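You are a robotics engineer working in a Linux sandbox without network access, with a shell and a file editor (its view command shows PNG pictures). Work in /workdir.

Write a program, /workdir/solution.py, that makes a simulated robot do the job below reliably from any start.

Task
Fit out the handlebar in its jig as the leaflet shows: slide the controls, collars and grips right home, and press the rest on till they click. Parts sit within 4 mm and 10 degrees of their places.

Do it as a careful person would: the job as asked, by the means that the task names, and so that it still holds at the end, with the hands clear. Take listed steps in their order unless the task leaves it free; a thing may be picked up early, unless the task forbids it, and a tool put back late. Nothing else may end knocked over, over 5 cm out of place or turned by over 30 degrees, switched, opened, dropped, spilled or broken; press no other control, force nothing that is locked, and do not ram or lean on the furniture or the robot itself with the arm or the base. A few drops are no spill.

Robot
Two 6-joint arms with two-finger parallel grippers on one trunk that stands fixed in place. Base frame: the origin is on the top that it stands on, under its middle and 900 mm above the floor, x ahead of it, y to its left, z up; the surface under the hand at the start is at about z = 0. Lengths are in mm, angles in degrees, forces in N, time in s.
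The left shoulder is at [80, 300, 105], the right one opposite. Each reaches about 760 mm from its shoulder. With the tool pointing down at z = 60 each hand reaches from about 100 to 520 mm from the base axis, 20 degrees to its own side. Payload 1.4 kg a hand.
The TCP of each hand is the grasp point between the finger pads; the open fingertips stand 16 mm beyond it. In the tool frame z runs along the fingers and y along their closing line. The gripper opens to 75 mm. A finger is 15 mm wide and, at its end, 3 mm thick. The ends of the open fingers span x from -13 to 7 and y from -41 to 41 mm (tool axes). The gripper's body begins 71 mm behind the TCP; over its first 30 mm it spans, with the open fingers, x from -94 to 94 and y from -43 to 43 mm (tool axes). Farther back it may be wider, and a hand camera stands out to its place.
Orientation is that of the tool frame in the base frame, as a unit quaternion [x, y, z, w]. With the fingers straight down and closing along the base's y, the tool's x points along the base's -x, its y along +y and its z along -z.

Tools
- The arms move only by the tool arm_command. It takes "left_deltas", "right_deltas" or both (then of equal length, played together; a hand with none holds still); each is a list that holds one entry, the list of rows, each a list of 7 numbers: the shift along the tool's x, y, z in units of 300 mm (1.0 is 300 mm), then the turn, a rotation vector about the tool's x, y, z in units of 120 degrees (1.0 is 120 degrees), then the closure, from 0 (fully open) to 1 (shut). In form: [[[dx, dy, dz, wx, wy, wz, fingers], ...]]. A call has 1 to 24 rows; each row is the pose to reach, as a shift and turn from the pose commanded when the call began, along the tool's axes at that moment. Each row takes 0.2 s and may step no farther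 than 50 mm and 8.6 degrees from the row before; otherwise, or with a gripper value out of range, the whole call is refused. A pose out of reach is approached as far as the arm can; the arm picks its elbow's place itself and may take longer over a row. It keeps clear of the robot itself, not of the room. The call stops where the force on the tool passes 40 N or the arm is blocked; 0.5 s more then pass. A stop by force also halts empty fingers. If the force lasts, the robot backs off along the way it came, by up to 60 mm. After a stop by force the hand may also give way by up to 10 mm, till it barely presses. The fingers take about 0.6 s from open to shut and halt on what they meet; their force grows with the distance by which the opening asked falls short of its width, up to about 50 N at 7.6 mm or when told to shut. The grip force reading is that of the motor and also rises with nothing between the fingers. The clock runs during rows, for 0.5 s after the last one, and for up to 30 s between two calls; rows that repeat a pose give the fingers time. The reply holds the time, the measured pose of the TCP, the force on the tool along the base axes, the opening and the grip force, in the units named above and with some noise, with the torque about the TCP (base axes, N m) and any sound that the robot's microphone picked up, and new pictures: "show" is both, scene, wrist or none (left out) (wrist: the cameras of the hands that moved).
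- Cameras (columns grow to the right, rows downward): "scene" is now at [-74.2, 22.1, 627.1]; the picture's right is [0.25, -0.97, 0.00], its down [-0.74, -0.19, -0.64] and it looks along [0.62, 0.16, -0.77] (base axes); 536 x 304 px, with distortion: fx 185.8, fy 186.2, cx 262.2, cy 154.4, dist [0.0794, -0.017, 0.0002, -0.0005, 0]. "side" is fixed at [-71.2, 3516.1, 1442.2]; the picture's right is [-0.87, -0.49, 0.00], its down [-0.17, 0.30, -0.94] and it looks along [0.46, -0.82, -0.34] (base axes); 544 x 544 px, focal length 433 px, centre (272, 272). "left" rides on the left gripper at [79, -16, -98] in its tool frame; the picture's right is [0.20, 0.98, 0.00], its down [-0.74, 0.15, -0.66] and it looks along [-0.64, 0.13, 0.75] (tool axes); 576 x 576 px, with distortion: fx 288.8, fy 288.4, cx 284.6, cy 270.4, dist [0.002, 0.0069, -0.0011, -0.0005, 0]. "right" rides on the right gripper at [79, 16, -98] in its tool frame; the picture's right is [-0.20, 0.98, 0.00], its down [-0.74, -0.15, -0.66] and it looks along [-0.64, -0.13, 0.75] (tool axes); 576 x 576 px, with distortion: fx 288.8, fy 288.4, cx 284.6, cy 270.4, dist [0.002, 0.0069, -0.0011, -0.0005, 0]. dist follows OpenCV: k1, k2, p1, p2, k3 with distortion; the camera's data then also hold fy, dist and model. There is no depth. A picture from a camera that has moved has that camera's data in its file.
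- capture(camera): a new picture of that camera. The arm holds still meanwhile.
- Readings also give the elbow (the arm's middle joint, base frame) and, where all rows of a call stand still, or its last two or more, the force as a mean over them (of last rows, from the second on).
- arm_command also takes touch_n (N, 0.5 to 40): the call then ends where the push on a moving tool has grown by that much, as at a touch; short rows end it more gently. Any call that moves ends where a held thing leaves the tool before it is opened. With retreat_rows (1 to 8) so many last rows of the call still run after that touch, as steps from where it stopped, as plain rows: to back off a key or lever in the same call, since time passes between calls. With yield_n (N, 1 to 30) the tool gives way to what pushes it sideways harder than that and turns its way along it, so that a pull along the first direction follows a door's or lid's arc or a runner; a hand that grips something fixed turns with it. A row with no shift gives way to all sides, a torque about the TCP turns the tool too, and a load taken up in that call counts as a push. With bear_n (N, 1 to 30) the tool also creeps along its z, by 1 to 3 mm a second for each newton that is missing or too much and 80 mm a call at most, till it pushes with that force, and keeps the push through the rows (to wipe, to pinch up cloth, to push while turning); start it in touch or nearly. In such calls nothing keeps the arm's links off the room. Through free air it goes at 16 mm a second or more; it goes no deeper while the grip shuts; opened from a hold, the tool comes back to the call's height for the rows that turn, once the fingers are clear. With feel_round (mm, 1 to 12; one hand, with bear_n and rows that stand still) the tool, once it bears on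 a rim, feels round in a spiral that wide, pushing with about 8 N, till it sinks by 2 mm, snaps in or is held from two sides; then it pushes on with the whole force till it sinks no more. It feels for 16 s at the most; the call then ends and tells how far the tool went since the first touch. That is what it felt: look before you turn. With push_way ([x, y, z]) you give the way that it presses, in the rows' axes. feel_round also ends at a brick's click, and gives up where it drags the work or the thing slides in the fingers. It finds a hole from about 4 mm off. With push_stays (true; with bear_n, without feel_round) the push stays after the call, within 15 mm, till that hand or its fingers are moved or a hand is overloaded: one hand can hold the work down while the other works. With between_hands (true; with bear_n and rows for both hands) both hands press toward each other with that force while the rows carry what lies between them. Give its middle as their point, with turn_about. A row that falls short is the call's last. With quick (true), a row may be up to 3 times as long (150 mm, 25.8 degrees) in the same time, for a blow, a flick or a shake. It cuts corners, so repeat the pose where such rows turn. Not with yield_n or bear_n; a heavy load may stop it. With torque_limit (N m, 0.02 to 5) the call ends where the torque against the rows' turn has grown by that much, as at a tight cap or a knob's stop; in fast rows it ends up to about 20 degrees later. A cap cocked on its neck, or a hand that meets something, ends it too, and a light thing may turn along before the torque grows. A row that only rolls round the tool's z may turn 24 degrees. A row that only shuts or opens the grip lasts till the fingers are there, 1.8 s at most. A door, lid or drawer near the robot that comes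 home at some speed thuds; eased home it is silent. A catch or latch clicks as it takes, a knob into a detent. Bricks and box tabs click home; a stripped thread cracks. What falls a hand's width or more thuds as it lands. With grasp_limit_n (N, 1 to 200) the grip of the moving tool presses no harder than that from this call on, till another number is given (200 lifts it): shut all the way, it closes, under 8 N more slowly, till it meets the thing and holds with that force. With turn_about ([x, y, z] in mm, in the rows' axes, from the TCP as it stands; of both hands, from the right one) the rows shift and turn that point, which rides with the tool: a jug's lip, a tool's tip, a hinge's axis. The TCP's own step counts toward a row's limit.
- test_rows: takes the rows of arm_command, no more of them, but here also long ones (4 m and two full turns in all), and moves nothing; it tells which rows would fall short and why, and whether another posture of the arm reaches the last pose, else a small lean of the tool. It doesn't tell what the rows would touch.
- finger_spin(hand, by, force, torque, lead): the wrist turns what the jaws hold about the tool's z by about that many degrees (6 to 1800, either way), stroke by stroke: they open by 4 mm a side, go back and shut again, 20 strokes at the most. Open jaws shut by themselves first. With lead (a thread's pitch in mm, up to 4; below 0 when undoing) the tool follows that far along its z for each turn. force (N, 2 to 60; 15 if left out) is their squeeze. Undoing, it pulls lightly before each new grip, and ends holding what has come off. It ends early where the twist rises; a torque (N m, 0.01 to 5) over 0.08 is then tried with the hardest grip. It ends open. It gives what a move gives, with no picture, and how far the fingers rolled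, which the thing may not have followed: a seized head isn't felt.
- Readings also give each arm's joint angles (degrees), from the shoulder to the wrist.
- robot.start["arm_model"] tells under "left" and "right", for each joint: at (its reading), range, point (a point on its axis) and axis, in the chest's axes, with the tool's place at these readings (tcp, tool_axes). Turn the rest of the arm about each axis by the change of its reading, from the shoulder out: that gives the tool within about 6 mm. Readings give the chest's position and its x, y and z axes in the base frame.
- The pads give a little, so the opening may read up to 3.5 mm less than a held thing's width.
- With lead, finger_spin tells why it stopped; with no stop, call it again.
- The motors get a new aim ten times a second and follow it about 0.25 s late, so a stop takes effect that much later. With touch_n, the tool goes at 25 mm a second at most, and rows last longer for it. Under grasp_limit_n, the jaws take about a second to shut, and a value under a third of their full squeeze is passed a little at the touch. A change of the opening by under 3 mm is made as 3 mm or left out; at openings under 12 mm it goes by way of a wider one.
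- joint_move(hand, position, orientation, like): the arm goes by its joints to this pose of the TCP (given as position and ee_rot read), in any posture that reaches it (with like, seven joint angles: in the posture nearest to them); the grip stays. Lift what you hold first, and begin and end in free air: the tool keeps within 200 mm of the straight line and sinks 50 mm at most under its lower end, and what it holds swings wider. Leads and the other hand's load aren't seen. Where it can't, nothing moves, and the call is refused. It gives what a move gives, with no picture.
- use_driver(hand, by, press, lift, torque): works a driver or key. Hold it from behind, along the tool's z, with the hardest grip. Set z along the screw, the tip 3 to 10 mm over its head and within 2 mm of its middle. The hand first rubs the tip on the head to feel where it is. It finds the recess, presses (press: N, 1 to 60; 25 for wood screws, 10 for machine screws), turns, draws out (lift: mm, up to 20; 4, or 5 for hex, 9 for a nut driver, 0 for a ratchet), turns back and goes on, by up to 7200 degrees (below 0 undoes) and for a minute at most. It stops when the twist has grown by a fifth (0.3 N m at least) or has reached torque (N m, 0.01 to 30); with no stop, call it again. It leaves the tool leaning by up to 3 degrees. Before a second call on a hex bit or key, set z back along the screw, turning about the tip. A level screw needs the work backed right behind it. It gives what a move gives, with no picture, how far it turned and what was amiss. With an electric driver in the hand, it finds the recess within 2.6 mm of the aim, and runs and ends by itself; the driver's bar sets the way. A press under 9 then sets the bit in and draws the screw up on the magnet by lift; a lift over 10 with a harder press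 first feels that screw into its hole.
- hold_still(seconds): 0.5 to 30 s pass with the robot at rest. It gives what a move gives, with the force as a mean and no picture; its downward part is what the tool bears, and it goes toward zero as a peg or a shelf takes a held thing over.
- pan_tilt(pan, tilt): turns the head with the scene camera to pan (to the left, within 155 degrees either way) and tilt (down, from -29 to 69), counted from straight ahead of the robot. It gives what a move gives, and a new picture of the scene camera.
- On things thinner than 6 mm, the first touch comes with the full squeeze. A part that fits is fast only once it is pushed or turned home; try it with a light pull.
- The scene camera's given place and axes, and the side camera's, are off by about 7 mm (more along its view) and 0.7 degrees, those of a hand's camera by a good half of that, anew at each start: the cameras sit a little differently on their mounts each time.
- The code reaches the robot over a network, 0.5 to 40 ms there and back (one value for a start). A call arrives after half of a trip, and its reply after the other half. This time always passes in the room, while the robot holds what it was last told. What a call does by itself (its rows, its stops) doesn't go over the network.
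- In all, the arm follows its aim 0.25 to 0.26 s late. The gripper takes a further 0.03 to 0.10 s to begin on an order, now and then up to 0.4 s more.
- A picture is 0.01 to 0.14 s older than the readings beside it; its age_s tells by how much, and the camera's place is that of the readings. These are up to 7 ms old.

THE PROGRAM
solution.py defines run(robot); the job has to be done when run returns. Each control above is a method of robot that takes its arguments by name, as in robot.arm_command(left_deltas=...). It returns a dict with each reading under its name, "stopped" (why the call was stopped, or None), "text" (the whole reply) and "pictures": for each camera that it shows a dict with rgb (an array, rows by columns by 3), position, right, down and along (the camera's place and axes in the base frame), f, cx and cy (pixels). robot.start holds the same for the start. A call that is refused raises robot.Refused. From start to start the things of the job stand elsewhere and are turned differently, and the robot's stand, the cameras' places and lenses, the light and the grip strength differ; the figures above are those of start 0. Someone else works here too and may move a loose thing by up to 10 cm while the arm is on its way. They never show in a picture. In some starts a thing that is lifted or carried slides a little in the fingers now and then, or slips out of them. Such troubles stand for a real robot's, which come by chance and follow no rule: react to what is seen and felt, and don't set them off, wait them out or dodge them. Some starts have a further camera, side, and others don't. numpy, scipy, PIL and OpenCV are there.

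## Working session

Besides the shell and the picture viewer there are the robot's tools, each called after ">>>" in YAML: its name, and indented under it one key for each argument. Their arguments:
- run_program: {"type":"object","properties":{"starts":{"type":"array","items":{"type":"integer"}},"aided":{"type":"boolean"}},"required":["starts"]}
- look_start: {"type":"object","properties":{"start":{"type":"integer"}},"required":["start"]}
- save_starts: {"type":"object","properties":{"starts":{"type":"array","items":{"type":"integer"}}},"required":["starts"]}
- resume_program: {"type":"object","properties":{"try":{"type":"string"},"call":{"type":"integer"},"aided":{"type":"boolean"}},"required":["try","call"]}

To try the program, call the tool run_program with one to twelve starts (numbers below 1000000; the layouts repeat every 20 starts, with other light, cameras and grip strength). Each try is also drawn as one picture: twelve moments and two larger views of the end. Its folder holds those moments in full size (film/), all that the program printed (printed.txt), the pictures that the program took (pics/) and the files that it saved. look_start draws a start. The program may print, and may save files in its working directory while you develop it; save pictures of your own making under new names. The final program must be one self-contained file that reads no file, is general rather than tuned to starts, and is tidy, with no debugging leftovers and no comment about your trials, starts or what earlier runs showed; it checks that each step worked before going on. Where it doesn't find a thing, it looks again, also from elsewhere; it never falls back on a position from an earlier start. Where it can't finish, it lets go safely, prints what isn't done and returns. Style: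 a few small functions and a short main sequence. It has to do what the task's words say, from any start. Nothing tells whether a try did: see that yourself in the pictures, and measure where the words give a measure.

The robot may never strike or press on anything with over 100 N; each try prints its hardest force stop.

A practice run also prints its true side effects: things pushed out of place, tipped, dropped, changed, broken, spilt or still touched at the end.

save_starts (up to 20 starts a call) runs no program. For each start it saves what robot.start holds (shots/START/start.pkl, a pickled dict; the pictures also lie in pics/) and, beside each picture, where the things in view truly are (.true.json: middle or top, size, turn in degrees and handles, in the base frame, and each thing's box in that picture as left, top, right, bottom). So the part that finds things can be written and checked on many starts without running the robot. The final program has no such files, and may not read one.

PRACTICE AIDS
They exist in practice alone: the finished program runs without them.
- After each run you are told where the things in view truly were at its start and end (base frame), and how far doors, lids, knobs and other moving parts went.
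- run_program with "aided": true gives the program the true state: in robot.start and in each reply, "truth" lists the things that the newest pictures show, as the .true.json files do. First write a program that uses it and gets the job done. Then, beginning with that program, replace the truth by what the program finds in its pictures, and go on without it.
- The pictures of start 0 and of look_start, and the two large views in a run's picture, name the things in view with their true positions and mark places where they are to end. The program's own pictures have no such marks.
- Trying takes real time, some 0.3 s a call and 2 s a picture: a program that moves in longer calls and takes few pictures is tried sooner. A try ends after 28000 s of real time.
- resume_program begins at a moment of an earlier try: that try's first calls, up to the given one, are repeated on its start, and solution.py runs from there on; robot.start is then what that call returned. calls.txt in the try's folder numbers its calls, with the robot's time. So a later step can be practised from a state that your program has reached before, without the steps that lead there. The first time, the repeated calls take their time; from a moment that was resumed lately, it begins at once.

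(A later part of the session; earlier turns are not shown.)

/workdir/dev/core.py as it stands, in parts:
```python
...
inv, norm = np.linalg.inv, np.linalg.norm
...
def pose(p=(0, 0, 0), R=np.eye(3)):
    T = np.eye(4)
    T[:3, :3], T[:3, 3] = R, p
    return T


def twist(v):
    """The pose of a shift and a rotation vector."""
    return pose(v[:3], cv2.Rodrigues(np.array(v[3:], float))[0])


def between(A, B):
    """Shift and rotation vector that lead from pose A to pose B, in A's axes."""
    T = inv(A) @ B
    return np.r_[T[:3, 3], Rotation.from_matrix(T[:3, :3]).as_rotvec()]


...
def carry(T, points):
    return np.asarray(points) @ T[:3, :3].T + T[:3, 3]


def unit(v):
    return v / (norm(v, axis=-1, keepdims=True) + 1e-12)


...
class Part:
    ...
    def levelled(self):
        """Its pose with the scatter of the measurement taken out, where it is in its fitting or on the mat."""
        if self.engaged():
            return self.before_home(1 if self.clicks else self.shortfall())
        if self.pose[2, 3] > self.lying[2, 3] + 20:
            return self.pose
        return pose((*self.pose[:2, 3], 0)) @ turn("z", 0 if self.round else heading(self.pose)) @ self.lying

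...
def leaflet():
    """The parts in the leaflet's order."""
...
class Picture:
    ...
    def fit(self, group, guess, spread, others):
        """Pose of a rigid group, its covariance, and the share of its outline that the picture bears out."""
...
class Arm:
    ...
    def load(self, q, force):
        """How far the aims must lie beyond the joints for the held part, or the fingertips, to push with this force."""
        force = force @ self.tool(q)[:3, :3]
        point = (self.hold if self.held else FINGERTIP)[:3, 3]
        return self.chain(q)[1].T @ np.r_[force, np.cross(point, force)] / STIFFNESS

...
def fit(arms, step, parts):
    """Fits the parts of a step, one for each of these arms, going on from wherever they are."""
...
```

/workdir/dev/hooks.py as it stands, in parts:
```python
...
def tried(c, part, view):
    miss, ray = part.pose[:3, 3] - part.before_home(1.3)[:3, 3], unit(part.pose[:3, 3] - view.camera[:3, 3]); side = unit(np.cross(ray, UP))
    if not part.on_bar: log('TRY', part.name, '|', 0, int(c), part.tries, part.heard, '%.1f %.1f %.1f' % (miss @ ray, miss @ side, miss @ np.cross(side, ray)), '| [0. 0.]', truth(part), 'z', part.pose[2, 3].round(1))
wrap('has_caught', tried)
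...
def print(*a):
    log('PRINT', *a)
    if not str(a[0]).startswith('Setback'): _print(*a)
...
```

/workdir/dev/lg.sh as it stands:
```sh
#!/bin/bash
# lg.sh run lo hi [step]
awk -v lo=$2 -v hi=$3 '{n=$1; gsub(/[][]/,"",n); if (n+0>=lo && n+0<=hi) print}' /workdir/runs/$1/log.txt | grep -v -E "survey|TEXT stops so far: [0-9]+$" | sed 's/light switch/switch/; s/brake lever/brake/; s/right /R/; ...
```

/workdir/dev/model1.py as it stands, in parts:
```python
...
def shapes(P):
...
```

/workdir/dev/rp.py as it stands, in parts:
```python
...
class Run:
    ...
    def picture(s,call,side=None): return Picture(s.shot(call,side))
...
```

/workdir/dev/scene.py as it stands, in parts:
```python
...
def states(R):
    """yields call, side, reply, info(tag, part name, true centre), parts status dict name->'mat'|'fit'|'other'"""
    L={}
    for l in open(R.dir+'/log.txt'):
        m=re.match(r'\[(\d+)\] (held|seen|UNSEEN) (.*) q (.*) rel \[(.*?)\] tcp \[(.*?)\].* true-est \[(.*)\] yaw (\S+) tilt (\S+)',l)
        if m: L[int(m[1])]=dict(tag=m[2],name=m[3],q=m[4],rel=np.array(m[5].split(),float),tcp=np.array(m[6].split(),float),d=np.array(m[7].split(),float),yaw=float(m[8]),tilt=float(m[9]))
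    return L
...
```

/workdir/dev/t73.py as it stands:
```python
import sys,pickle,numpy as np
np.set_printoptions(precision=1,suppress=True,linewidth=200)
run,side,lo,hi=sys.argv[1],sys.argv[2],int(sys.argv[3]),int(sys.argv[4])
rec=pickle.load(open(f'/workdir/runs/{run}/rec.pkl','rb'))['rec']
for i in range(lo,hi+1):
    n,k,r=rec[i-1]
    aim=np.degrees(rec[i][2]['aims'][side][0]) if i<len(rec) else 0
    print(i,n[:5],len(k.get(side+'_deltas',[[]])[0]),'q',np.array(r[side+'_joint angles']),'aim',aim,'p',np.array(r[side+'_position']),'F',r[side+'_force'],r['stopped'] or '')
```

```bash
cd /workdir; for s in 50 67 71 46; do echo "== $s"; W=175 dev/lg.sh 020_start$s 0 9999 | awk '/PLAN key/{on=1} /PLAN lamp/{on=0} on' | grep -v "TEXT joint F" | sed 's/f \[[^]]*\]//; s/| \[0. 0.\]//' | head -42; done
```

```text
== 50
[427] PLAN key Rt 870.7 lean 25 [15, 15] 13.6 merit 0.57 
[429] seen key q 86 rel [151. -244.4 -94.1 0. -0.1 0. ] tcp [-6.3 4.3 57.7]  op 25.2 d [-1. 0.4 1.1] -90 t 0
[432] seen key q 88 rel [151.7 -245.6 -93.9 0. -0.1 0. ] tcp [-5.9 0.2 27. ]  op 25.2 d [-1.7 1.6 0.9] -90 t 0
[434] seen key q 83 rel [151.8 -245.9 -94. 0. -0.1 0. ] tcp [-5.4 -2.1 24.1]  op 25.2 d [-1.8 1.9 1. ] -90 t 0
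[437] held key q 89 88 rel [151.4 -248.7 -62.3 -0. 0.1 -0.1] tcp [-5.7 -1. 24. ]  op 12.3 d [-3.4 0.7 -0.7] -90 t 0
[439] held key q j69 88 82 rel [0.9 -3. 39.1 1.4 -0.5 0.5] tcp [-5.6 -1. 24. ]  op 12.3 d [-2.8 -0.8 1.9] -90 t 1
[439] >> insert
[441] held key q j68 60 68 rel [-6.3 -0.6 14.9 -2.3 9.2 0.4] tcp [-5.5 -0.6 24.1]  op 12.3 d [-1.8 0.4 2.3] -90 t 9
[443] held key q j67 64 68 rel [-5.2 -2.5 12.4 -2.9 9.5 -0. ] tcp [-5.5 -0.7 24.1]  op 12.3 d [-1.9 0.2 1.8] -90 t 10
[445] held key q j67 53 57 rel [-4.7 -1.6 12.6 -2.7 9.5 -0. ] tcp [-5.5 -0.6 24.1]  op 12.3 d [-2.4 0.3 2.6] -90 t 10
[450] held key q j65 59 73 rel [3.3 -0.7 2.5 0.4 -0.5 0. ] tcp [-5.4 -1. 24.1]  op 12.3 d [-2.3 -0.2 1.6] -90 t 1
[450] TRY key | 0 0 1 0.0 2.0 1.1 2.7  d [-2.3 -0.2 1.6] -90 t 1 z 14.5
[450] >> insert
[452] held key q j66 60 72 rel [-5.5 -2.5 14.8 -2.7 9.5 -0.5] tcp [-5.5 -0.7 24.1]  op 12.3 d [-2.6 0.2 2.4] -90 t 10
[454] held key q j68 57 62 rel [-5.5 -0.6 13.2 -2.6 9.4 -0.1] tcp [-5.4 -0.5 24.1]  op 12.3 d [-1.6 -0.7 2. ] -90 t 10
[456] held key q j66 53 72 rel [-5.3 -0.9 14. -2.5 9.4 -0. ] tcp [-5.4 -0.5 24.1]  op 12.3 d [-1.8 -0.4 2.3] -90 t 10
[461] held key q j63 j64 66 56 rel [2.4 1.1 0.2 -0.5 -0.3 0. ] tcp [-5.4 -0.8 24. ]  op 12.3 d [-2.3 -0.2 1.8] -90 t 1
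[461] TRY key | 0 1 2 0.0 2.7 -0.9 0.5  d [-2.3 -0.2 1.8] -90 t 1 z 12.2
[461] >> press
[464] TEXT arm_c heard: snap F [-0.3, 0.3, -0.1] [-1.1, -0.8, 20.4]
[466] TEXT arm_c heard: pop F [-0.1, -0.8, 0.2] [-0.1, 0.6, 2.9]
[466] PRINT Setback: the key does not click.
[466] >> recover
[468] held key q j64 j63 61 61 rel [2.3 0.4 0.3 -0.7 -0.2 -0. ] tcp [-5.4 -0.9 24. ]  op 12.3 d [-2.3 -0.5 1.7] -90 t 1
[471] held key q j64 j63 85 93 rel [-1.5 0.5 24.3 -0.4 0.4 0.3] tcp [-5.3 -1. 24. ]  op 12.3 d [-2.5 -0.5 1.7] -90 t 1
[471] >> insert
[473] held key q j62 j62 77 76 rel [5.3 0.6 12.9 2.4 -9.2 -0. ] tcp [-5.3 -1. 23.9]  op 12.3 d [-2.2 -0.3 1.3] -90 t 9
[478] held key q j65 58 50 rel [2.5 -0.8 0.3 0.4 -0.6 -0.5] tcp [-5.3 -1. 23.9]  op 12.3 d [-2.5 -0.1 1.7] -90 t 1
[478] TRY key | 0 1 3 0.0 2.6 1.1 0.5  d [-2.5 -0.1 1.7] -90 t 1 z 12.3
[478] >> press
[481] TEXT arm_c heard: snap F [0.1, 0.2, 0.3] [-1.5, -0.7, 19.3]
[482] TEXT arm_c heard: pop F [0.1, -0.7, -0.7] [0.3, 2.9, 3.5]
[484] held key q j60 j61 61 59 rel [2. 0.1 0.3 0.4 -0.7 -0. ] tcp [-5.3 -0.9 23.9]  op 12.3 d [-2. -1.1 1.7] -90 t 0
[484] TRY key | 0 1 3 0.0 2.3 0.1 0.3  d [-2. -1.1 1.7] -90 t 0 z 12.3
[484] >> let_go
[489] seen key q j69 96 rel [-0.1 0.2 2. 0.1 -0.9 -0. ] tcp [-7.9 -5.8 61.3]  op 23.2 d [0.2 -0.2 0.1] -90 t 0
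[489] PRINT Setback: the key is not home.
[489] >> recover
[493] >> back_up
[493] PLAN key Lt 1023.9 lean 10 [-30, -30] 0 merit 0.86 
[495] seen key q j72 93 rel [0. 0.1 1.9 -0.7 -0.8 0. ] tcp [-1.4 1.3 64.8]  op 0.0 d [0.1 -0.2 0.1] -90 t 0
[497] seen key q j67 93 rel [-0. 0.1 1.9 -0.9 -0.9 0. ] tcp [-1.2 -1.5 35.2]  op 0.0 d [0.1 -0.2 0.1] -90 t 0
== 67
[460] PLAN key Rt 965.8 lean 25 [105, 15] 13.6 merit 0.57 
[462] seen key q 85 rel [154.4 -241.6 -94.1 0.1 -0.1 0. ] tcp [-10.6 2.2 57.4]  op 25.2 d [-4.4 -1.4 1.1] -90 t 0
[465] seen key q 86 rel [155.1 -242.2 -94. 0. -0.1 0. ] tcp [-5.6 -0. 25.9]  op 25.2 d [-5. -0.7 1. ] -90 t 0
[467] seen key q 84 rel [155.8 -242. -93.7 0. -0.1 -0. ] tcp [-6.5 -0.9 24.8]  op 25.2 d [-5.8 -1. 0.7] -90 t 0
[470] held key q 80 87 rel [156. -241.9 -61.7 -0. 0.1 -0.1] tcp [-6.5 -1.2 24.5]  op 12.3 d [-6.1 -1.1 -0.3] -90 t 0
[472] held key q j63 j63 86 83 rel [-2.4 -2.2 38.6 1.1 -0.5 0.1] tcp [-6.5 -0.9 24.5]  op 12.3 d [-3.5 0.3 2.4] -90 t 2
[472] >> insert
[474] held key q j62 j61 40 60 rel [-6.5 -0.2 14.9 -2.1 9.6 0.1] tcp [-6.5 -0.9 24.5]  op 12.3 d [-3.6 1. 2.4] -90 t 9
[476] held key q j63 j64 37 53 rel [-4.7 -0.8 13.2 -2.6 9.4 0. ] tcp [-6.5 -0.9 24.5]  op 12.3 d [-3.4 0.5 3. ] -90 t 9
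[481] held key q j58 j60 52 48 rel [4.4 -0.4 0.1 0.1 -0.9 -0.5] tcp [-6.9 -1.2 23.9]  op 12.3 d [-4.3 0.4 1.9] -90 t 1
[481] TRY key | 0 1 1 0.0 4.3 1.0 1.4  d [-4.3 0.4 1.9] -90 t 1 z 12.1
[481] >> press
[488] TEXT arm_c stopped in row 4 (Rhand): the arm was blocked (hand on something outside); the commanded pose is now the measured one F [0.2, -0.6, -0.5] [-0.1, 0.2, 6.3]
[491] PRINT Setback: the key does not click.
[491] >> recover
[493] held key q j59 j59 51 50 rel [4.8 0.6 0.6 0.2 -1. -0.1] tcp [-7.2 -1.6 23.4]  op 12.3 d [-4.7 -0.5 1.4] -90 t 2
[496] held key q j59 j60 70 80 rel [-2.5 -1. 24.7 0.3 0.1 -0. ] tcp [-6.3 -1.5 24.7]  op 12.3 d [-3.5 0. 2.3] -90 t 1
[496] >> insert
[498] held key q j58 j59 55 68 rel [4.3 2.1 12. 2.3 -9.1 -0. ] tcp [-6.4 -1.6 24.5]  op 12.3 d [-4.2 0.2 2.2] -90 t 10
[503] held key q j60 j59 44 50 rel [3.6 2. -0.4 -0.2 -0.8 -0.2] tcp [-6.4 -1.6 24.5]  op 12.3 d [-3.5 -0. 2.4] -91 t 1
[503] TRY key | 0 1 2 0.0 4.1 -1.5 0.7  d [-3.5 -0. 2.4] -91 t 1 z 11.6
[503] >> press
[510] TEXT arm_c stopped in row 4 (Rhand): the arm was blocked (hand on something outside); the commanded pose is now the measured one F [-0.9, 1.0, -0.3] [-0.1, -1.1, 7.3]
[514] held key q j58 j60 50 58 rel [4.6 0.9 0.7 -0.5 -1. -0.2] tcp [-7.2 -1.1 23.4]  op 12.3 d [-4.4 0.1 1.3] -91 t 1
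[514] TRY key | 0 1 2 0.0 4.2 -0.3 2.0  d [-4.4 0.1 1.3] -91 t 1 z 12.7
[514] >> let_go
[519] seen key q j64 j64 84 rel [-0. -0.2 2.4 0. -2. 0. ] tcp [-7.8 -1.7 60.7]  op 23.1 d [1.2 1.2 -0.4] -94 t 0
[519] PRINT Setback: the key is not home.
[519] >> recover
[523] >> back_up
[523] PLAN key Lt 1097.8 lean 10 [-30, -30] 0 merit 0.86 
[525] seen key q j74 93 rel [0.1 0.2 2.1 -0.4 -0.3 -0. ] tcp [1.9 -3.1 69.6]  op 0.0 d [0.9 0.7 -0. ] -94 t 0
[528] seen key q j69 96 rel [0.1 0.3 2. -0.8 -0.6 -0. ] tcp [0.1 -0.2 35.1]  op 0.0 d [1. 0.6 -0. ] -94 t 0
[530] seen key q j69 93 rel [0.1 0.3 2.2 -0.9 -0.7 0. ] tcp [-1.1 0.3 34.9]  op 0.0 d [1. 0.6 -0.2] -94 t 0
[531] >> press
[538] TEXT arm_c stopped in row 4 (Lhand): the force on the tool passed its limit at 40 N (the readings are from after the stop); the commanded F [0.2, 1.2, 7.1] [0.5, -0.3, -
[541] >> let_go
[546] seen key q j73 93 rel [1.3 -0.7 0.3 -0. -0. 0. ] tcp [-9.6 8. 70.7]  op 0.0 d [-1.3 1.7 1.7] -84 t 0
[546] PRINT Setback: the key is not home.
[546] >> recover
[549] >> pick
[549] PLAN key Lt 1139.6 lean 25 [0, 0] 13.6 merit 0.37 
== 71
[425] PLAN key Rt 881.8 lean 25 [30, 15] 13.6 merit 0.57 
[427] seen key q 100 rel [154.1 -243.6 -94.3 0. -0.1 0. ] tcp [-7.2 0.8 59.8]  op 25.3 d [-4.1 -0.4 1.3] -90 t 0
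[430] seen key q 86 rel [154.2 -243.4 -94.1 0. -0.1 -0. ] tcp [-6.1 -1.4 24.8]  op 25.3 d [-4.2 -0.6 1.1] -90 t 0
[433] held key q 89 85 rel [155.1 -243.1 -61.3 0.1 0.1 -0. ] tcp [-6.4 -1.1 24.5]  op 12.3 d [-4.1 -0.9 0.3] -90 t 0
[435] held key q j67 82 82 rel [-0.9 -1. 37.1 1.6 -0.5 0.1] tcp [-6.4 -1.2 24.5]  op 12.3 d [-3.1 0.2 1.9] -90 t 2
[435] >> insert
[437] held key q j65 65 60 rel [-5.8 -0.7 15.7 -1.9 9.2 0.3] tcp [-6.2 -1. 24.8]  op 12.3 d [-2.3 0.5 2.6] -90 t 9
[439] held key q j67 56 63 rel [-5. -2.5 12. -2.8 9.5 -0.1] tcp [-6.2 -0.8 24.8]  op 12.3 d [-2.1 0.2 2.2] -90 t 9
[441] held key q j66 63 44 rel [-3.6 0. 17.1 -2.1 9.1 -0.2] tcp [-6.2 -0.8 24.7]  op 12.3 d [-2.5 0.7 2.1] -90 t 9
[443] held key q j65 65 67 rel [-4.8 -0.8 15.3 -2.3 9.3 0.1] tcp [-6. -1. 24.8]  op 12.3 d [-2.3 0.6 2. ] -90 t 9
[448] held key q j61 j61 54 36 rel [3. -0.8 1.3 0.3 -0.5 -0.6] tcp [-6.6 -1.2 23.9]  op 12.3 d [-3. -0.1 0.8] -90 t 1
[448] TRY key | 0 1 1 0.0 2.5 1.2 1.5  d [-3. -0.1 0.8] -90 t 1 z 13.3
[448] >> press
[455] TEXT arm_c stopped in row 4 (Rhand): the arm was blocked (hand on something outside); the commanded pose is now the measured one F [-0.3, -0.6, -0.2] [0.1, -0.1, 6.8]
[458] PRINT Setback: the key does not click.
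[458] >> recover
[460] held key q j63 j63 44 54 rel [3.1 -0. -0. 0.1 -0.5 -0.3] tcp [-6.6 -1.2 23.9]  op 12.3 d [-3.1 0. 1. ] -90 t 1
[463] held key q j64 j64 86 83 rel [-1. 0.3 21.3 -0.7 0.2 0.1] tcp [-6. -1. 24.7]  op 12.3 d [-2.1 0.6 1.8] -90 t 1
[463] >> insert
[465] held key q j61 j61 65 67 rel [3.9 1. 14. 2.5 -8.8 -0.1] tcp [-6. -0.9 24.7]  op 12.3 d [-2.9 0.2 1.2] -90 t 10
[470] held key q j64 j64 40 58 rel [2.5 -0.9 0.2 0.4 -0.5 -0.3] tcp [-6. -0.9 24.7]  op 12.3 d [-2.5 -0.1 1.8] -90 t 1
[470] TRY key | 0 1 2 0.0 2.6 1.2 0.4  d [-2.5 -0.1 1.8] -90 t 1 z 12.2
[470] >> press
[477] TEXT arm_c stopped in row 4 (Rhand): the arm was blocked (hand on something outside); the commanded pose is now the measured one F [-0.1, -0.5, 0.0] [0.0, 0.6, 8.0]
[481] held key q j63 j63 47 54 rel [3.1 -0.2 -0.1 0.5 -0.6 -0.2] tcp [-6.4 -1.1 24. ]  op 12.3 d [-3. 0.2 1.1] -90 t 1
[481] TRY key | 0 1 2 0.0 3.3 0.5 0.5  d [-3. 0.2 1.1] -90 t 1 z 11.9
[481] >> let_go
[483] TEXT arm_c heard: snap F [0.9, -1.2, -0.7] [0.4, 0.1, -0.5]
[486] seen key q j67 82 rel [-0.1 -0.3 1.2 -0.1 -1.8 -0. ] tcp [-7.3 -4. 63.1]  op 23.4 d [0.3 0.3 -0.2] -90 t 0
[487] >> pick
== 46
[402] PLAN key Rt 827.3 lean 25 [15, 15] 13.6 merit 0.57 
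[404] seen key q 97 rel [151.8 -244.1 -94.2 0.1 -0.1 0. ] tcp [-7.3 -0.8 57.8]  op 25.2 d [-1.7 0.1 1.2] -90 t 0
[406] seen key q 72 rel [152.7 -244.9 -93.7 0. -0. -0. ] tcp [-6.5 -0.8 25.1]  op 25.2 d [-2.7 0.9 0.7] -90 t 0
[409] held key q 73 93 rel [152.5 -244.6 -62.5 0. 0. -0.1] tcp [-6.5 -1.1 24.9]  op 12.3 d [-2.6 0.6 -0.5] -90 t 0
[411] held key q j66 68 72 rel [-2.3 -3.1 34.4 1.3 -0.4 -0.2] tcp [-6.6 -1.4 24.7]  op 12.3 d [-2.6 0.2 1.6] -90 t 2
[411] >> insert
[413] held key q j65 66 80 rel [4.3 1.8 13.7 2.5 -9.2 -0.3] tcp [-6.4 -1.3 25.1]  op 12.3 d [-3.2 -0.5 1.6] -90 t 10
[418] held key q j66 54 56 rel [2.8 1.2 0.9 -0.4 -0.6 0.1] tcp [-6.8 -1.4 24.3]  op 12.3 d [-2.8 -0.3 1.1] -90 t 1
[418] TRY key | 0 1 1 0.0 2.8 -0.9 1.1  d [-2.8 -0.3 1.1] -90 t 1 z 12.9
[418] >> press
[420] TEXT arm_c heard: snap F [0.6, -0.4, -1.2] [-0.7, 0.3, 14.3]
[422] >> let_go
[427] seen key q j71 93 rel [-0.1 -0.1 1. -0.2 -1.6 0. ] tcp [-6.5 -4.4 61.7]  op 23.3 d [0.3 0.1 0.1] -90 t 0
[428] >> pick
```

```bash
cd /workdir; python dev/t73.py 020_start67 left 530 541 | sed 's/aim.*\] p/p/'; python dev/t73.py 020_start67 right 480 490 | sed 's/aim.*\] p/p/';  W=175 dev/lg.sh 020_start67 549 590 | grep -v "TEXT joint F" | sed 's/f \[[^]]*\]//; s/| \[0. 0.\]//' | head -20; python dev/rp.py /tmp/a.png 4 3 020_start67:467:220,150,350,280 :481 :514 :530 :546 020_start46:418
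```

```text
530 arm_c 2 q [ 54.8  -1.1   0.  100.3  70.5  93.6  27.6] p [208.1  72.7 144.6] F [0.5, -1.0, -0.8] 
531 arm_c 6 q [ 54.8  -1.8   0.  101.7  69.3  93.3  27.6] p [206.7  73.1 141.7] F [1.3, -1.5, 4.4] 
532 arm_c 5 q [ 54.8  -1.8   0.  102.2  69.2  93.   27.5] p [205.3  74.1 139.3] F [1.1, -2.3, 9.3] 
533 arm_c 4 q [ 54.9  -2.    0.  102.7  68.7  92.7  26.9] p [204.7  73.8 138. ] F [0.7, -0.9, 14.1] 
534 arm_c 4 q [ 54.9  -2.4   0.  103.2  68.1  92.5  26.3] p [204.2  73.5 137.6] F [0.6, -0.1, 20.5] 
535 arm_c 4 q [ 55.   -2.7   0.  104.   67.8  92.5  25.8] p [203.3  74.9 135.6] F [0.1, 0.4, 22.6] 
536 arm_c 4 q [ 54.9  -2.6   0.  104.6  67.2  92.3  25.5] p [203.1  75.2 132.5] F [0.7, -0.4, 27.0] 
537 arm_c 4 q [ 54.9  -2.8   0.  104.9  66.8  92.2  25.2] p [203.1  75.2 131.6] F [1.1, -1.4, 34.0] 
538 arm_c 4 q [ 54.8  -4.    0.  104.5  66.8  91.9  24.8] p [203.4  74.2 139.3] F [0.2, 1.2, 7.1] stopped in row 4 (left hand): the force on the tool passed its limit at 40 N (the readings are from after the stop); the commanded pose is now the measured one
539 joint 0 q [ 54.7  -4.1   0.  104.4  66.8  91.8  24.8] p [203.8  74.  140.1] F [0.3, 0.0, 4.4] 
540 arm_c 3 q [ 54.7  -4.2   0.  104.4  66.9  91.7  24.8] p [203.8  74.  140.6] F [0.4, -0.1, 2.7] 
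541 arm_c 3 q [ 54.7  -4.2   0.  104.4  66.9  91.7  24.8] p [203.7  74.  140.9] F [0.2, -0.5, 4.4] 
480 arm_c 23 q [ 72.2  18.5   0.   81.8  64.3 111.3  58.4] p [206.   70.9 130.4] F [0.2, 0.9, 0.7] 
481 arm_c 2 q [ 72.2  18.5   0.   81.8  64.3 111.3  58.4] p [206.   70.9 130.5] F [0.3, 1.0, 2.1] 
482 arm_c 7 q [ 72.2  18.7   0.   81.9  64.2 110.9  58.4] p [204.8  71.7 129.2] F [-0.8, -1.2, 7.7] 
483 arm_c 6 q [ 72.3  18.7   0.   82.   64.2 110.7  58.4] p [203.3  72.  128. ] F [0.0, 0.2, 14.0] 
484 arm_c 5 q [ 72.5  18.8   0.   82.   64.3 110.6  58.4] p [201.6  71.2 127. ] F [-0.5, 0.3, 19.7] 
485 arm_c 5 q [ 72.5  18.9   0.   82.6  64.2 110.5  58.4] p [200.7  69.9 123.5] F [0.6, 0.0, 25.3] 
486 arm_c 5 q [ 72.6  19.4   0.   82.6  64.3 110.5  58.4] p [200.3  70.  120. ] F [-0.1, -0.1, 29.1] 
487 arm_c 5 q [ 72.6  19.5   0.   82.7  64.2 110.4  58.4] p [199.9  70.  119.3] F [0.0, 1.2, 35.5] 
488 arm_c 5 q [ 72.5  18.5   0.   82.   63.9 110.9  58.5] p [203.2  72.9 129.4] F [-0.1, 0.2, 6.3] stopped in row 4 (right hand): the arm was blocked (hand on something outside); the commanded pose is now the measured one
489 joint 0 q [ 72.4  18.4   0.   82.   63.8 111.1  58.5] p [204.4  72.8 130.8] F [0.2, -0.1, 3.2] 
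490 arm_c 3 q [ 72.3  18.4   0.   82.   63.8 111.4  58.5] p [205.8  72.3 131.1] F [0.4, -0.2, 0.9] 
[549] >> pick
[549] PLAN key Lt 1139.6 lean 25 [0, 0] 13.6 merit 0.37 
[551] seen key q j68 75 rel [1.6 -0.1 0.6 -0. -0.1 0. ] tcp [-9.3 -1.6 55.3]  op 26.1 d [-1.6 1.1 1.4] -84 t 0
[554] seen key q j64 j64 65 rel [2.8 -0. 1.1 0. -0.2 0. ] tcp [-10. -0.8 24.3]  op 26.1 d [-2.8 1. 0.9] -84 t 0
[556] seen key q j67 63 rel [3.8 0.6 1.1 0. -0.1 0. ] tcp [-7.5 -0.4 23.9]  op 26.1 d [-3.8 0.4 0.9] -84 t 0
[558] seen key q j64 j65 63 rel [4.2 0.7 0.8 -0. 0. 0. ] tcp [-6.8 -0.7 25.1]  op 26.1 d [-4.2 0.3 1.2] -84 t 0
[561] held key q j66 70 86 rel [3.9 0.3 31.6 -0.3 -0.2 0. ] tcp [-6.3 -0.4 25.7]  op 12.3 d [-2.9 0.7 1.4] -84 t 0
[563] held key q j68 87 96 rel [0.7 1.3 26. 0.1 -0.1 0.4] tcp [-6.1 -0.5 26. ]  op 12.3 d [-2.7 0.7 2. ] -84 t 0
[563] >> insert
[565] held key q j61 j61 70 83 rel [3.6 0.4 14.7 0. -9.5 0.2] tcp [-6. -0.6 26. ]  op 12.3 d [-3.5 -0.4 1.5] -84 t 9
[567] held key q j62 j62 73 80 rel [4.6 -0.9 15.8 0. -9.6 -0.1] tcp [-6. -0.6 26. ]  op 12.3 d [-3.5 -0.1 1.4] -84 t 10
[569] held key q j61 j61 70 83 rel [4.8 -1. 15.5 0. -9.7 0.1] tcp [-5.9 -0.6 26. ]  op 12.3 d [-3.7 0. 1.8] -84 t 10
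[571] held key q j62 j62 66 76 rel [4.6 -0.3 15.9 0. -9.7 -0. ] tcp [-5.9 -0.6 26. ]  op 12.3 d [-3.5 0.3 1.4] -84 t 10
[576] held key q j65 55 0 rel [3. -0. 0.2 0.6 -0.8 -0.3] tcp [-5.9 -0.7 25.8]  op 12.3 d [-2.9 0.1 1.8] -83 t 1
[576] TRY key | 0 1 3 0.0 3.1 0.4 0.6  d [-2.9 0.1 1.8] -83 t 1 z 12.2
[576] >> press
[578] TEXT arm_c heard: snap F [-0.7, -0.3, 16.0] [-0.5, 1.1, -0.1]
[580] >> let_go
[585] seen key q j68 89 rel [-0.1 -0. 0.9 0.6 -1.5 0. ] tcp [-8.2 1. 61.3]  op 23.1 d [0.3 0.1 0.1] -83 t 0
[585] >> pick
```

View /tmp/a.png

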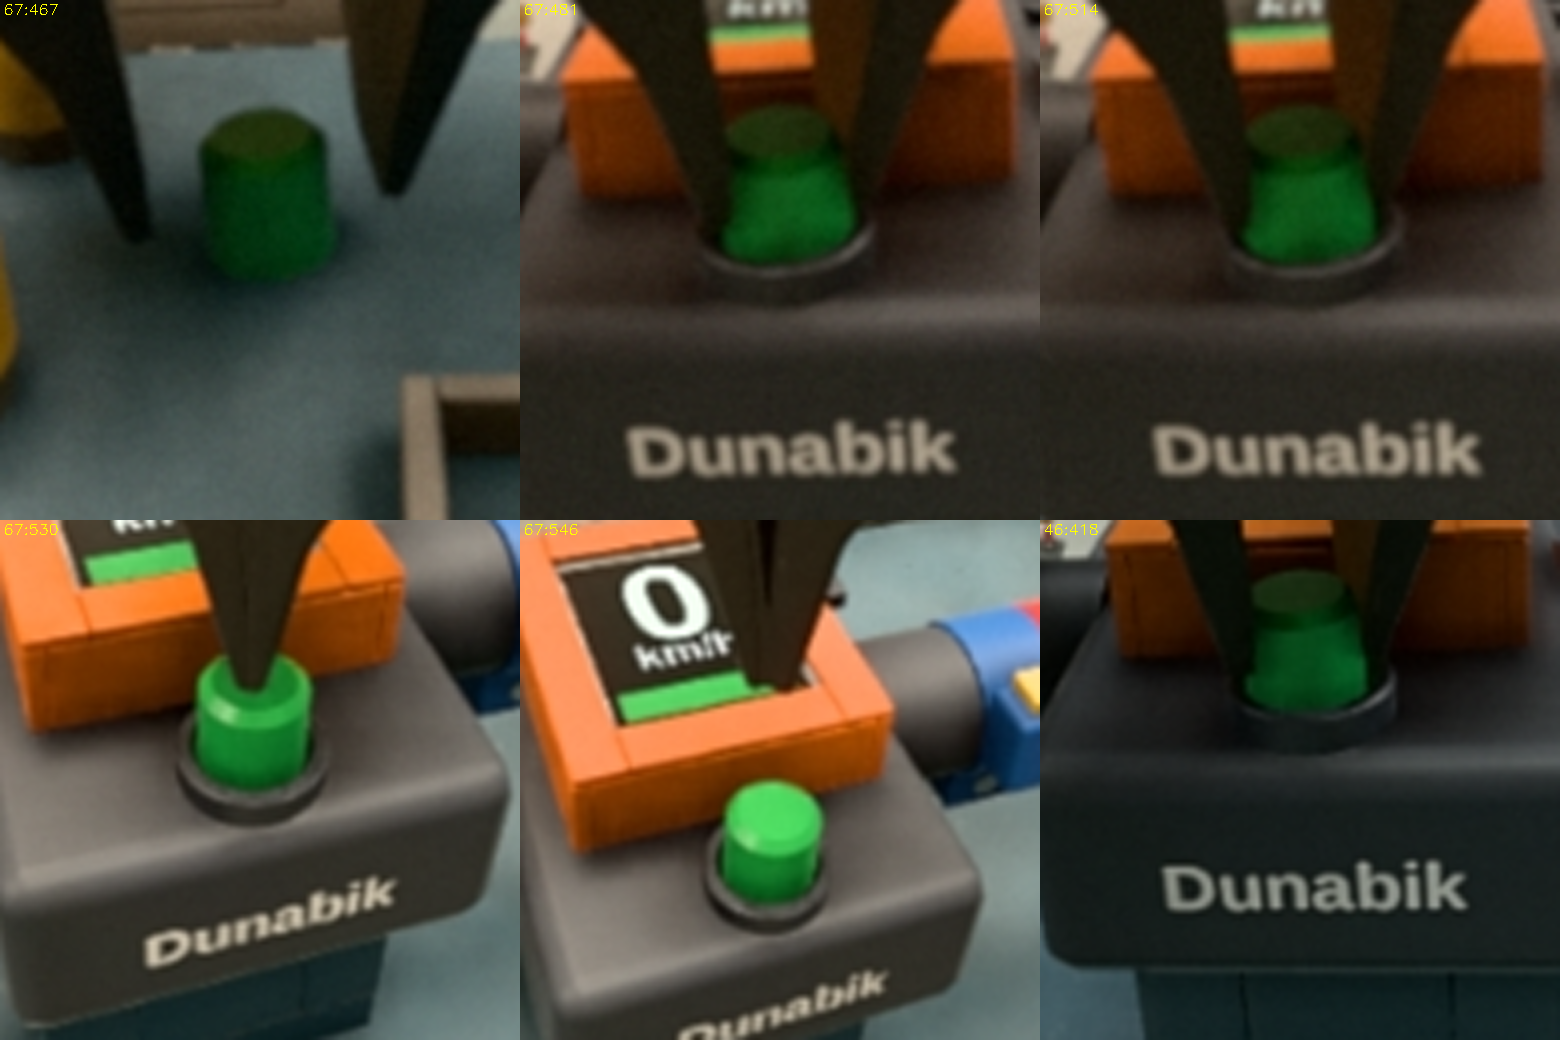

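```bash
cd /workdir; export OMP_NUM_THREADS=1 OPENBLAS_NUM_THREADS=1; cat > dev/t77.py <<'E'
# depth of the hold as estimated at the pick, by method, against the truth from jig views
exec(open('/workdir/dev/scene.py').read()); import collections
def measure(P,f,part,C,guess,spread,px,zs):
    g=inv(C)@guess; mid_=(part.shape.skin.min(0)+part.shape.skin.max(0))/2
    eye=inv(g)[:3,3]-mid_; r=np.median(np.ptp(part.shape.skin,axis=0))/2
    ray=np.r_[eye*norm(eye)*px/P.f[0]/r,0,0,0]; loose=spread+np.outer(ray,ray)
    T,_,q=P.fit([(part.shape,np.eye(4))],g,loose,shapes(f['others']))
    return guess@twist(spread@inv(loose)@between(g,T)),q
names=sys.argv[2].split(','); out=collections.defaultdict(list)
for d in sorted(glob.glob(f'/workdir/runs/{sys.argv[1]}_start*')):
    R=Run(os.path.basename(d)); L=states(R); parts={p.name:p for p in leaflet()}
    for nm in [n for n in parts if any(x in n for x in names)]:
        part=parts[nm]; cs=[c for c in sorted(L) if L[c]['name']==nm]
        first=next((c for c in cs if L[c]['tag']=='held'),None)
        if not first: continue
        seen=[c for c in cs if c<first and c>first-16]; held=[]
        for c in cs:
            if c>first and L[c]['tag']!='held': break
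            if c>first and (L[c]['rel'][2]>8 or part.on_bar) and norm(L[c]['rel'][[0,2]])<45: held.append(c)
        def pf(c): return [f for f in R.fits if f['call']==c and f['group'][0][0]!='JIG'][0]
        def cam(c): return inv(dict((n,T) for n,T in pf(c)['others'][::-1])['JIG'])
        sk=part.shape.skin; m=(sk.min(0)+sk.max(0))/2
        true=[]
        for c in held[:4]:
            if 'j' not in L[c]['q']: continue
            Tw=pose(part.home[:3,3]+L[c]['rel'][:3],Rotation.from_rotvec(np.radians(L[c]['rel'][3:])).as_matrix()@part.home[:3,:3])
            true.append(norm(carry(Tw,m)+L[c]['d']-cam(c)[:3,3]))
        if not true or not seen: continue
        row=[]; pics={c:R.picture(c) for c in seen}
        for px in (0,0.7,3):
            part.pose=cam(seen[0])@pf(seen[0])['guess']
            for k,c in enumerate(seen):
                T,q=measure(pics[c],pf(c),part,cam(c),part.levelled(),pf(c)['spread'],px,1)
                if q>0.45: part.pose=T
            row.append(norm(carry(part.pose,m)-cam(seen[-1])[:3,3])-np.median(true))
        ray=unit(carry(part.pose,m)-cam(seen[-1])[:3,3])
        out[nm].append(row+[np.degrees(np.arcsin(-ray[2]))])
for nm,r in out.items():
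    r=np.array(r); print(nm,len(r),'mean',r.mean(0),'sd',r.std(0))
    if '-v' in sys.argv: print(r.T)
E
python dev/t77.py 020 key,signal,lamp,display,cover -v & python dev/t77.py 019 key,signal -v > /tmp/o19.txt; wait; cat /tmp/o19.txt
```

```text
display 10 mean [ 1.1 -0.1 -0.9 31.1] sd [0.7 1.3 1.8 1. ]
[[ 1.8 -0.4  0.9  0.3  1.7  1.   1.7  1.4  1.6  1.1]
 [ 2.  -2.6  0.6 -1.1  0.1 -0.8  0.9 -0.7  1.2 -0.2]
 [ 2.3 -4.3  0.5 -1.9 -1.  -2.3  0.3 -2.1  0.9 -1.1]
 [29.9 31.  29.7 31.8 31.6 30.8 30.3 31.1 32.5 32.6]]
cover 10 mean [ 1.3  1.9  2.6 34.7] sd [0.2 0.4 0.8 4.1]
[[ 1.4  1.3  1.   1.4  1.1  1.5  1.1  1.4  1.2  1.5]
 [ 2.   1.8  1.9  1.6  2.6  2.   1.5  2.6  1.3  2.1]
 [ 2.8  2.2  2.5  1.8  3.9  2.5  2.1  3.8  1.3  2.8]
 [26.7 35.  40.  40.2 33.8 29.5 34.6 34.9 39.1 33.4]]
key 10 mean [ 3.5  3.4  3.4 31.2] sd [0.4 0.5 0.6 1.1]
[[ 3.3  3.   3.1  3.8  4.   2.9  4.3  3.8  3.5  3.3]
 [ 3.3  2.8  3.   3.7  4.2  2.7  4.3  3.8  3.2  3.1]
 [ 3.2  2.7  3.   3.7  4.3  2.7  4.4  3.8  3.2  3. ]
 [28.5 32.5 31.7 32.2 31.4 31.3 31.6 31.9 30.4 30.9]]
lamp 10 mean [ 1.1  1.9  2.1 39. ] sd [0.9 1.5 1.7 4.7]
[[ 2.2  0.4  0.3  0.3  0.4  1.1  3.2  0.8  1.3  0.8]
 [ 3.9 -0.1  1.   1.   0.8  2.9  5.   1.8  1.3  0.9]
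 [ 4.4 -0.4  1.2  1.3  0.9  3.4  5.5  2.1  1.3  0.9]
 [43.3 34.7 44.2 34.  45.  43.1 43.  33.7 34.9 34.5]]
right signal 10 mean [ 1.9  1.6  1.4 38.3] sd [1.2 1.2 1.3 9.1]
[[ 0.5  2.8  1.7  3.5  0.2  0.1  3.2  2.8  1.6  2.4]
 [-0.   2.5  1.7  2.7  0.3 -0.3  3.4  2.3  1.2  2.2]
 [-0.4  2.2  1.7  2.4  0.1 -0.7  3.5  2.2  1.1  2. ]
 [37.3 25.5 45.5 46.  44.6 25.2 44.8 46.1 43.7 23.9]]
left signal 9 mean [ 2.9  2.8  2.7 28.7] sd [1.4 1.6 1.9 5.2]
[[ 4.1  1.4  5.   2.6  2.8  0.9  4.2  3.7  1.6]
 [ 4.6  0.9  5.1  2.1  2.6  0.7  4.3  4.   1. ]
 [ 4.7  0.8  5.2  1.9  2.4 -0.1  4.4  4.   0.8]
 [23.6 34.3 24.3 35.  24.1 33.5 23.3 25.1 35.1]]
key 11 mean [-1.4 -1.5 -1.6 38.7] sd [1.5 1.5 1.6 4.2]
[[-4.7  1.3 -1.  -2.  -2.  -0.2 -1.  -2.8  0.1 -1.6 -1.8]
 [-4.9  1.3 -1.4 -2.  -1.8 -0.1 -1.4 -2.8  0.3 -1.5 -1.9]
 [-5.3  1.2 -1.6 -2.  -1.8 -0.4 -1.6 -2.9  0.3 -1.4 -2.1]
 [35.2 35.5 35.2 35.7 45.8 34.1 44.1 44.7 36.  38.3 41.6]]
right signal 12 mean [ 0.2 -0.4 -0.9 39. ] sd [1.2 1.2 1.4 6.4]
[[-3.1  0.3  0.9  1.1 -0.4  1.2  0.8  1.6  0.6  0.5  0.4 -1.3]
 [-3.4  0.1 -0.3 -0.3 -0.8  0.6  0.6  1.4 -0.5 -0.4 -0.1 -1.9]
 [-4.3 -0.3 -0.8 -0.8 -1.5  0.3  0.5  1.2 -1.  -0.7 -0.6 -2.4]
 [44.8 44.9 34.1 34.1 24.4 42.8 42.9 44.1 33.5 34.4 42.4 45.3]]
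left signal 12 mean [-0.5 -1.6 -2.6 24.8] sd [2.4 2.  2.5 3.1]
[[-5.  -3.   0.9  2.2  1.1  0.4  0.4  0.7  1.4  0.8 -0.3 -5.2]
 [-4.7 -3.7 -0.7  1.3  0.1 -1.2 -1.2 -0.8  0.  -0.8 -1.6 -6. ]
 [-6.7 -5.  -1.3  0.9 -0.3 -2.4 -2.1 -1.5 -0.7 -1.6 -2.7 -8. ]
 [24.5 25.1 24.1 24.2 34.6 23.1 22.4 24.3 23.8 24.7 22.  24.7]]
```

```bash
cd /workdir; export OMP_NUM_THREADS=1 OPENBLAS_NUM_THREADS=1; python dev/t77.py 020 switch,bell,throttle,brake & python dev/t77.py 020 collar,grip,cap -v > /tmp/o19.txt; wait; cat /tmp/o19.txt; python - <<'E'
import json
for t in json.load(open('/workdir/shots/64/pics/000_side.true.json'))[:40] if isinstance(json.load(open('/workdir/shots/64/pics/000_side.true.json')),list) else json.load(open('/workdir/shots/64/pics/000_side.true.json')).get('things',[]):
    print(str(t)[:170])
E
```

```text
light switch 12 mean [-0.9 -0.7 -0.4 31.4] sd [1.  1.3 1.6 3.4]
bell 12 mean [-1.5 -1.6 -1.7 44.2] sd [0.7 0.7 0.8 0.7]
throttle 12 mean [ 0.9  1.1  1.4 14.3] sd [1.3 1.1 1.7 1.2]
brake lever 12 mean [ 2.1  2.3  3.6 32. ] sd [0.8 0.9 1.1 2.1]
right collar 12 mean [ 0.2 -0.6 -1.  33.7] sd [0.8 1.  1.3 1.3]
[[ 0.3 -1.9  0.8  0.5  1.  -0.6 -0.5  0.3  0.1  0.6  0.8  0.6]
 [ 0.2 -2.3  0.7  0.8 -0.1 -1.2 -2.1 -1.4  0.3 -0.7 -0.2 -0.8]
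 [ 0.1 -2.5  0.6  1.  -0.9 -1.5 -2.9 -2.6  0.4 -1.4 -0.7 -1.6]
 [31.7 31.3 35.5 34.2 34.6 33.5 33.6 34.8 34.7 32.4 35.2 33.1]]
left collar 12 mean [ 1.   1.4  1.7 25.8] sd [0.7 0.8 0.9 4.1]
[[ 2.   0.7  0.4 -0.1  1.1  0.3  0.6  1.9  0.8  0.9  1.   2.4]
 [ 2.1  1.4  1.4 -0.3  1.6  0.8  1.3  2.1  1.8  1.3  0.7  3. ]
 [ 2.1  1.7  2.  -0.4  2.   1.1  1.6  2.4  2.2  1.5  0.5  3.3]
 [24.4 22.4 23.3 32.7 23.7 24.  32.1 22.  23.  24.3 33.7 24.4]]
right grip 12 mean [ 0.5  1.6  2.1 32.9] sd [0.8 1.3 1.7 1.3]
[[ 0.3  0.   1.2 -0.1  0.7  0.   1.3  2.6 -0.1 -0.   0.  -0.1]
 [ 3.7  1.9  3.3  1.5  1.5  1.7  0.3  3.4  1.1 -0.4 -0.1  1.6]
 [ 5.   2.6  4.2  2.1  1.7  2.3 -0.1  3.9  1.7 -0.5 -0.1  2.3]
 [30.4 30.1 33.9 33.6 33.2 33.4 33.1 33.4 34.6 32.6 34.  32.7]]
left grip 12 mean [ 0.6  1.7  2.2 32. ] sd [0.8 1.1 1.3 0.8]
[[ 1.1  1.1  0.   0.  -0.4  0.2  0.3  1.  -0.6  1.3  0.3  2.5]
 [ 1.5  3.3  1.2  0.9 -0.3  0.8  2.1  1.9  0.8  2.6  2.1  3.8]
 [ 1.7  4.3  1.6  1.3 -0.1  1.   2.9  2.5  1.3  3.1  3.   4.3]
 [31.7 31.5 32.2 30.9 31.7 31.6 31.3 30.9 32.6 32.7 33.6 33.1]]
right end cap 10 mean [ 1.8  2.1  2.3 23.4] sd [0.9 0.9 0.9 1.1]
[[ 1.8  3.3  1.9  2.1  1.3  0.6  2.4  0.4  1.4  3.2]
 [ 1.8  2.8  3.1  2.6  1.5  0.6  2.6  1.3  1.4  3.4]
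 [ 2.   2.3  3.6  2.6  1.5  0.7  2.8  1.8  1.5  3.6]
 [20.6 24.6 24.  24.2 23.2 23.4 24.1 24.  22.7 23.5]]
left end cap 10 mean [ 1.   0.6  0.4 34. ] sd [0.7 0.5 0.5 0.6]
[[ 0.5  0.8  0.5  0.9  1.2  2.2  1.1  2.1 -0.   0.8]
 [-0.3  0.6  0.4  0.6  0.9  1.7  0.7  0.8  0.1  0.6]
 [-0.6  0.5  0.3  0.5  0.6  1.2  0.6  0.2  0.1  0.5]
 [33.5 33.9 33.7 34.8 34.2 33.7 33.2 33.6 34.9 35.1]]
{'name': 'brass bell', 'centre': [374.0, 212.0, 42.0], 'size': [38.0, 46.0, 61.0], 'yaw': -90.0, 'tilt': 0, 'foot_top_z': [12.0, 73.0]}
{'name': 'hand brake lever', 'centre': [309.0, 340.0, 33.0], 'size': [113.0, 69.0, 42.0], 'yaw': -90.0, 'tilt': 0, 'foot_top_z': [12.0, 54.0], 'box': [346, 306, 361, 311]
{'name': 'light switch', 'centre': [381.0, 102.0, 35.0], 'size': [18.0, 41.0, 45.0], 'yaw': -90.0, 'tilt': 0, 'foot_top_z': [12.0, 57.0]}
{'name': 'thumb throttle', 'centre': [310.0, -200.0, 33.0], 'size': [18.0, 52.0, 42.0], 'yaw': -90.0, 'tilt': 0, 'foot_top_z': [12.0, 54.0]}
{'name': 'grip collar', 'centre': [240.0, 308.0, 28.0], 'size': [32.0, 32.0, 10.0], 'yaw': 162.0, 'tilt': 90, 'foot_top_z': [12.0, 44.0]}
{'name': 'ribbed grip', 'centre': [382.0, 358.0, 28.0], 'size': [33.0, 33.0, 100.0], 'yaw': 180.0, 'tilt': 90, 'foot_top_z': [12.0, 45.0], 'box': [338, 304, 349, 312]}
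{'name': 'grip collar', 'centre': [240.0, -204.0, 28.0], 'size': [32.0, 32.0, 10.0], 'yaw': -5.0, 'tilt': 90, 'foot_top_z': [12.0, 44.0]}
{'name': 'ribbed grip', 'centre': [382.0, -254.0, 28.0], 'size': [33.0, 33.0, 100.0], 'yaw': -180.0, 'tilt': 90, 'foot_top_z': [12.0, 45.0]}
{'name': 'bar end cap', 'centre': [240.0, 356.0, 28.0], 'size': [32.0, 32.0, 14.0], 'yaw': 174.0, 'tilt': 90, 'foot_top_z': [12.0, 44.0]}
{'name': 'bar end cap', 'centre': [240.0, -252.0, 28.0], 'size': [32.0, 32.0, 14.0], 'yaw': 174.0, 'tilt': 90, 'foot_top_z': [12.0, 44.0]}
{'name': 'speed display', 'centre': [378.0, 158.0, 19.0], 'size': [40.0, 50.0, 14.0], 'yaw': -90.0, 'tilt': 0, 'foot_top_z': [12.0, 26.0]}
{'name': 'display cover', 'centre': [308.0, -276.0, 21.0], 'size': [54.0, 64.0, 17.0], 'yaw': -90.0, 'tilt': 0, 'foot_top_z': [12.0, 29.0]}
{'name': 'power key', 'centre': [360.0, -174.0, 20.0], 'size': [14.0, 14.0, 15.0], 'yaw': -90.0, 'tilt': 0, 'foot_top_z': [12.0, 27.0]}
{'name': 'front lamp', 'centre': [379.0, 267.0, 32.0], 'size': [32.0, 33.0, 39.0], 'yaw': -90.0, 'tilt': 0, 'foot_top_z': [12.0, 51.0]}
{'name': 'turn signal', 'centre': [336.0, -142.0, 24.0], 'size': [20.0, 20.0, 23.0], 'yaw': -90.0, 'tilt': 0, 'foot_top_z': [12.0, 35.0]}
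{'name': 'turn signal', 'centre': [388.0, -142.0, 24.0], 'size': [20.0, 20.0, 23.0], 'yaw': -90.0, 'tilt': 0, 'foot_top_z': [12.0, 35.0]}
```

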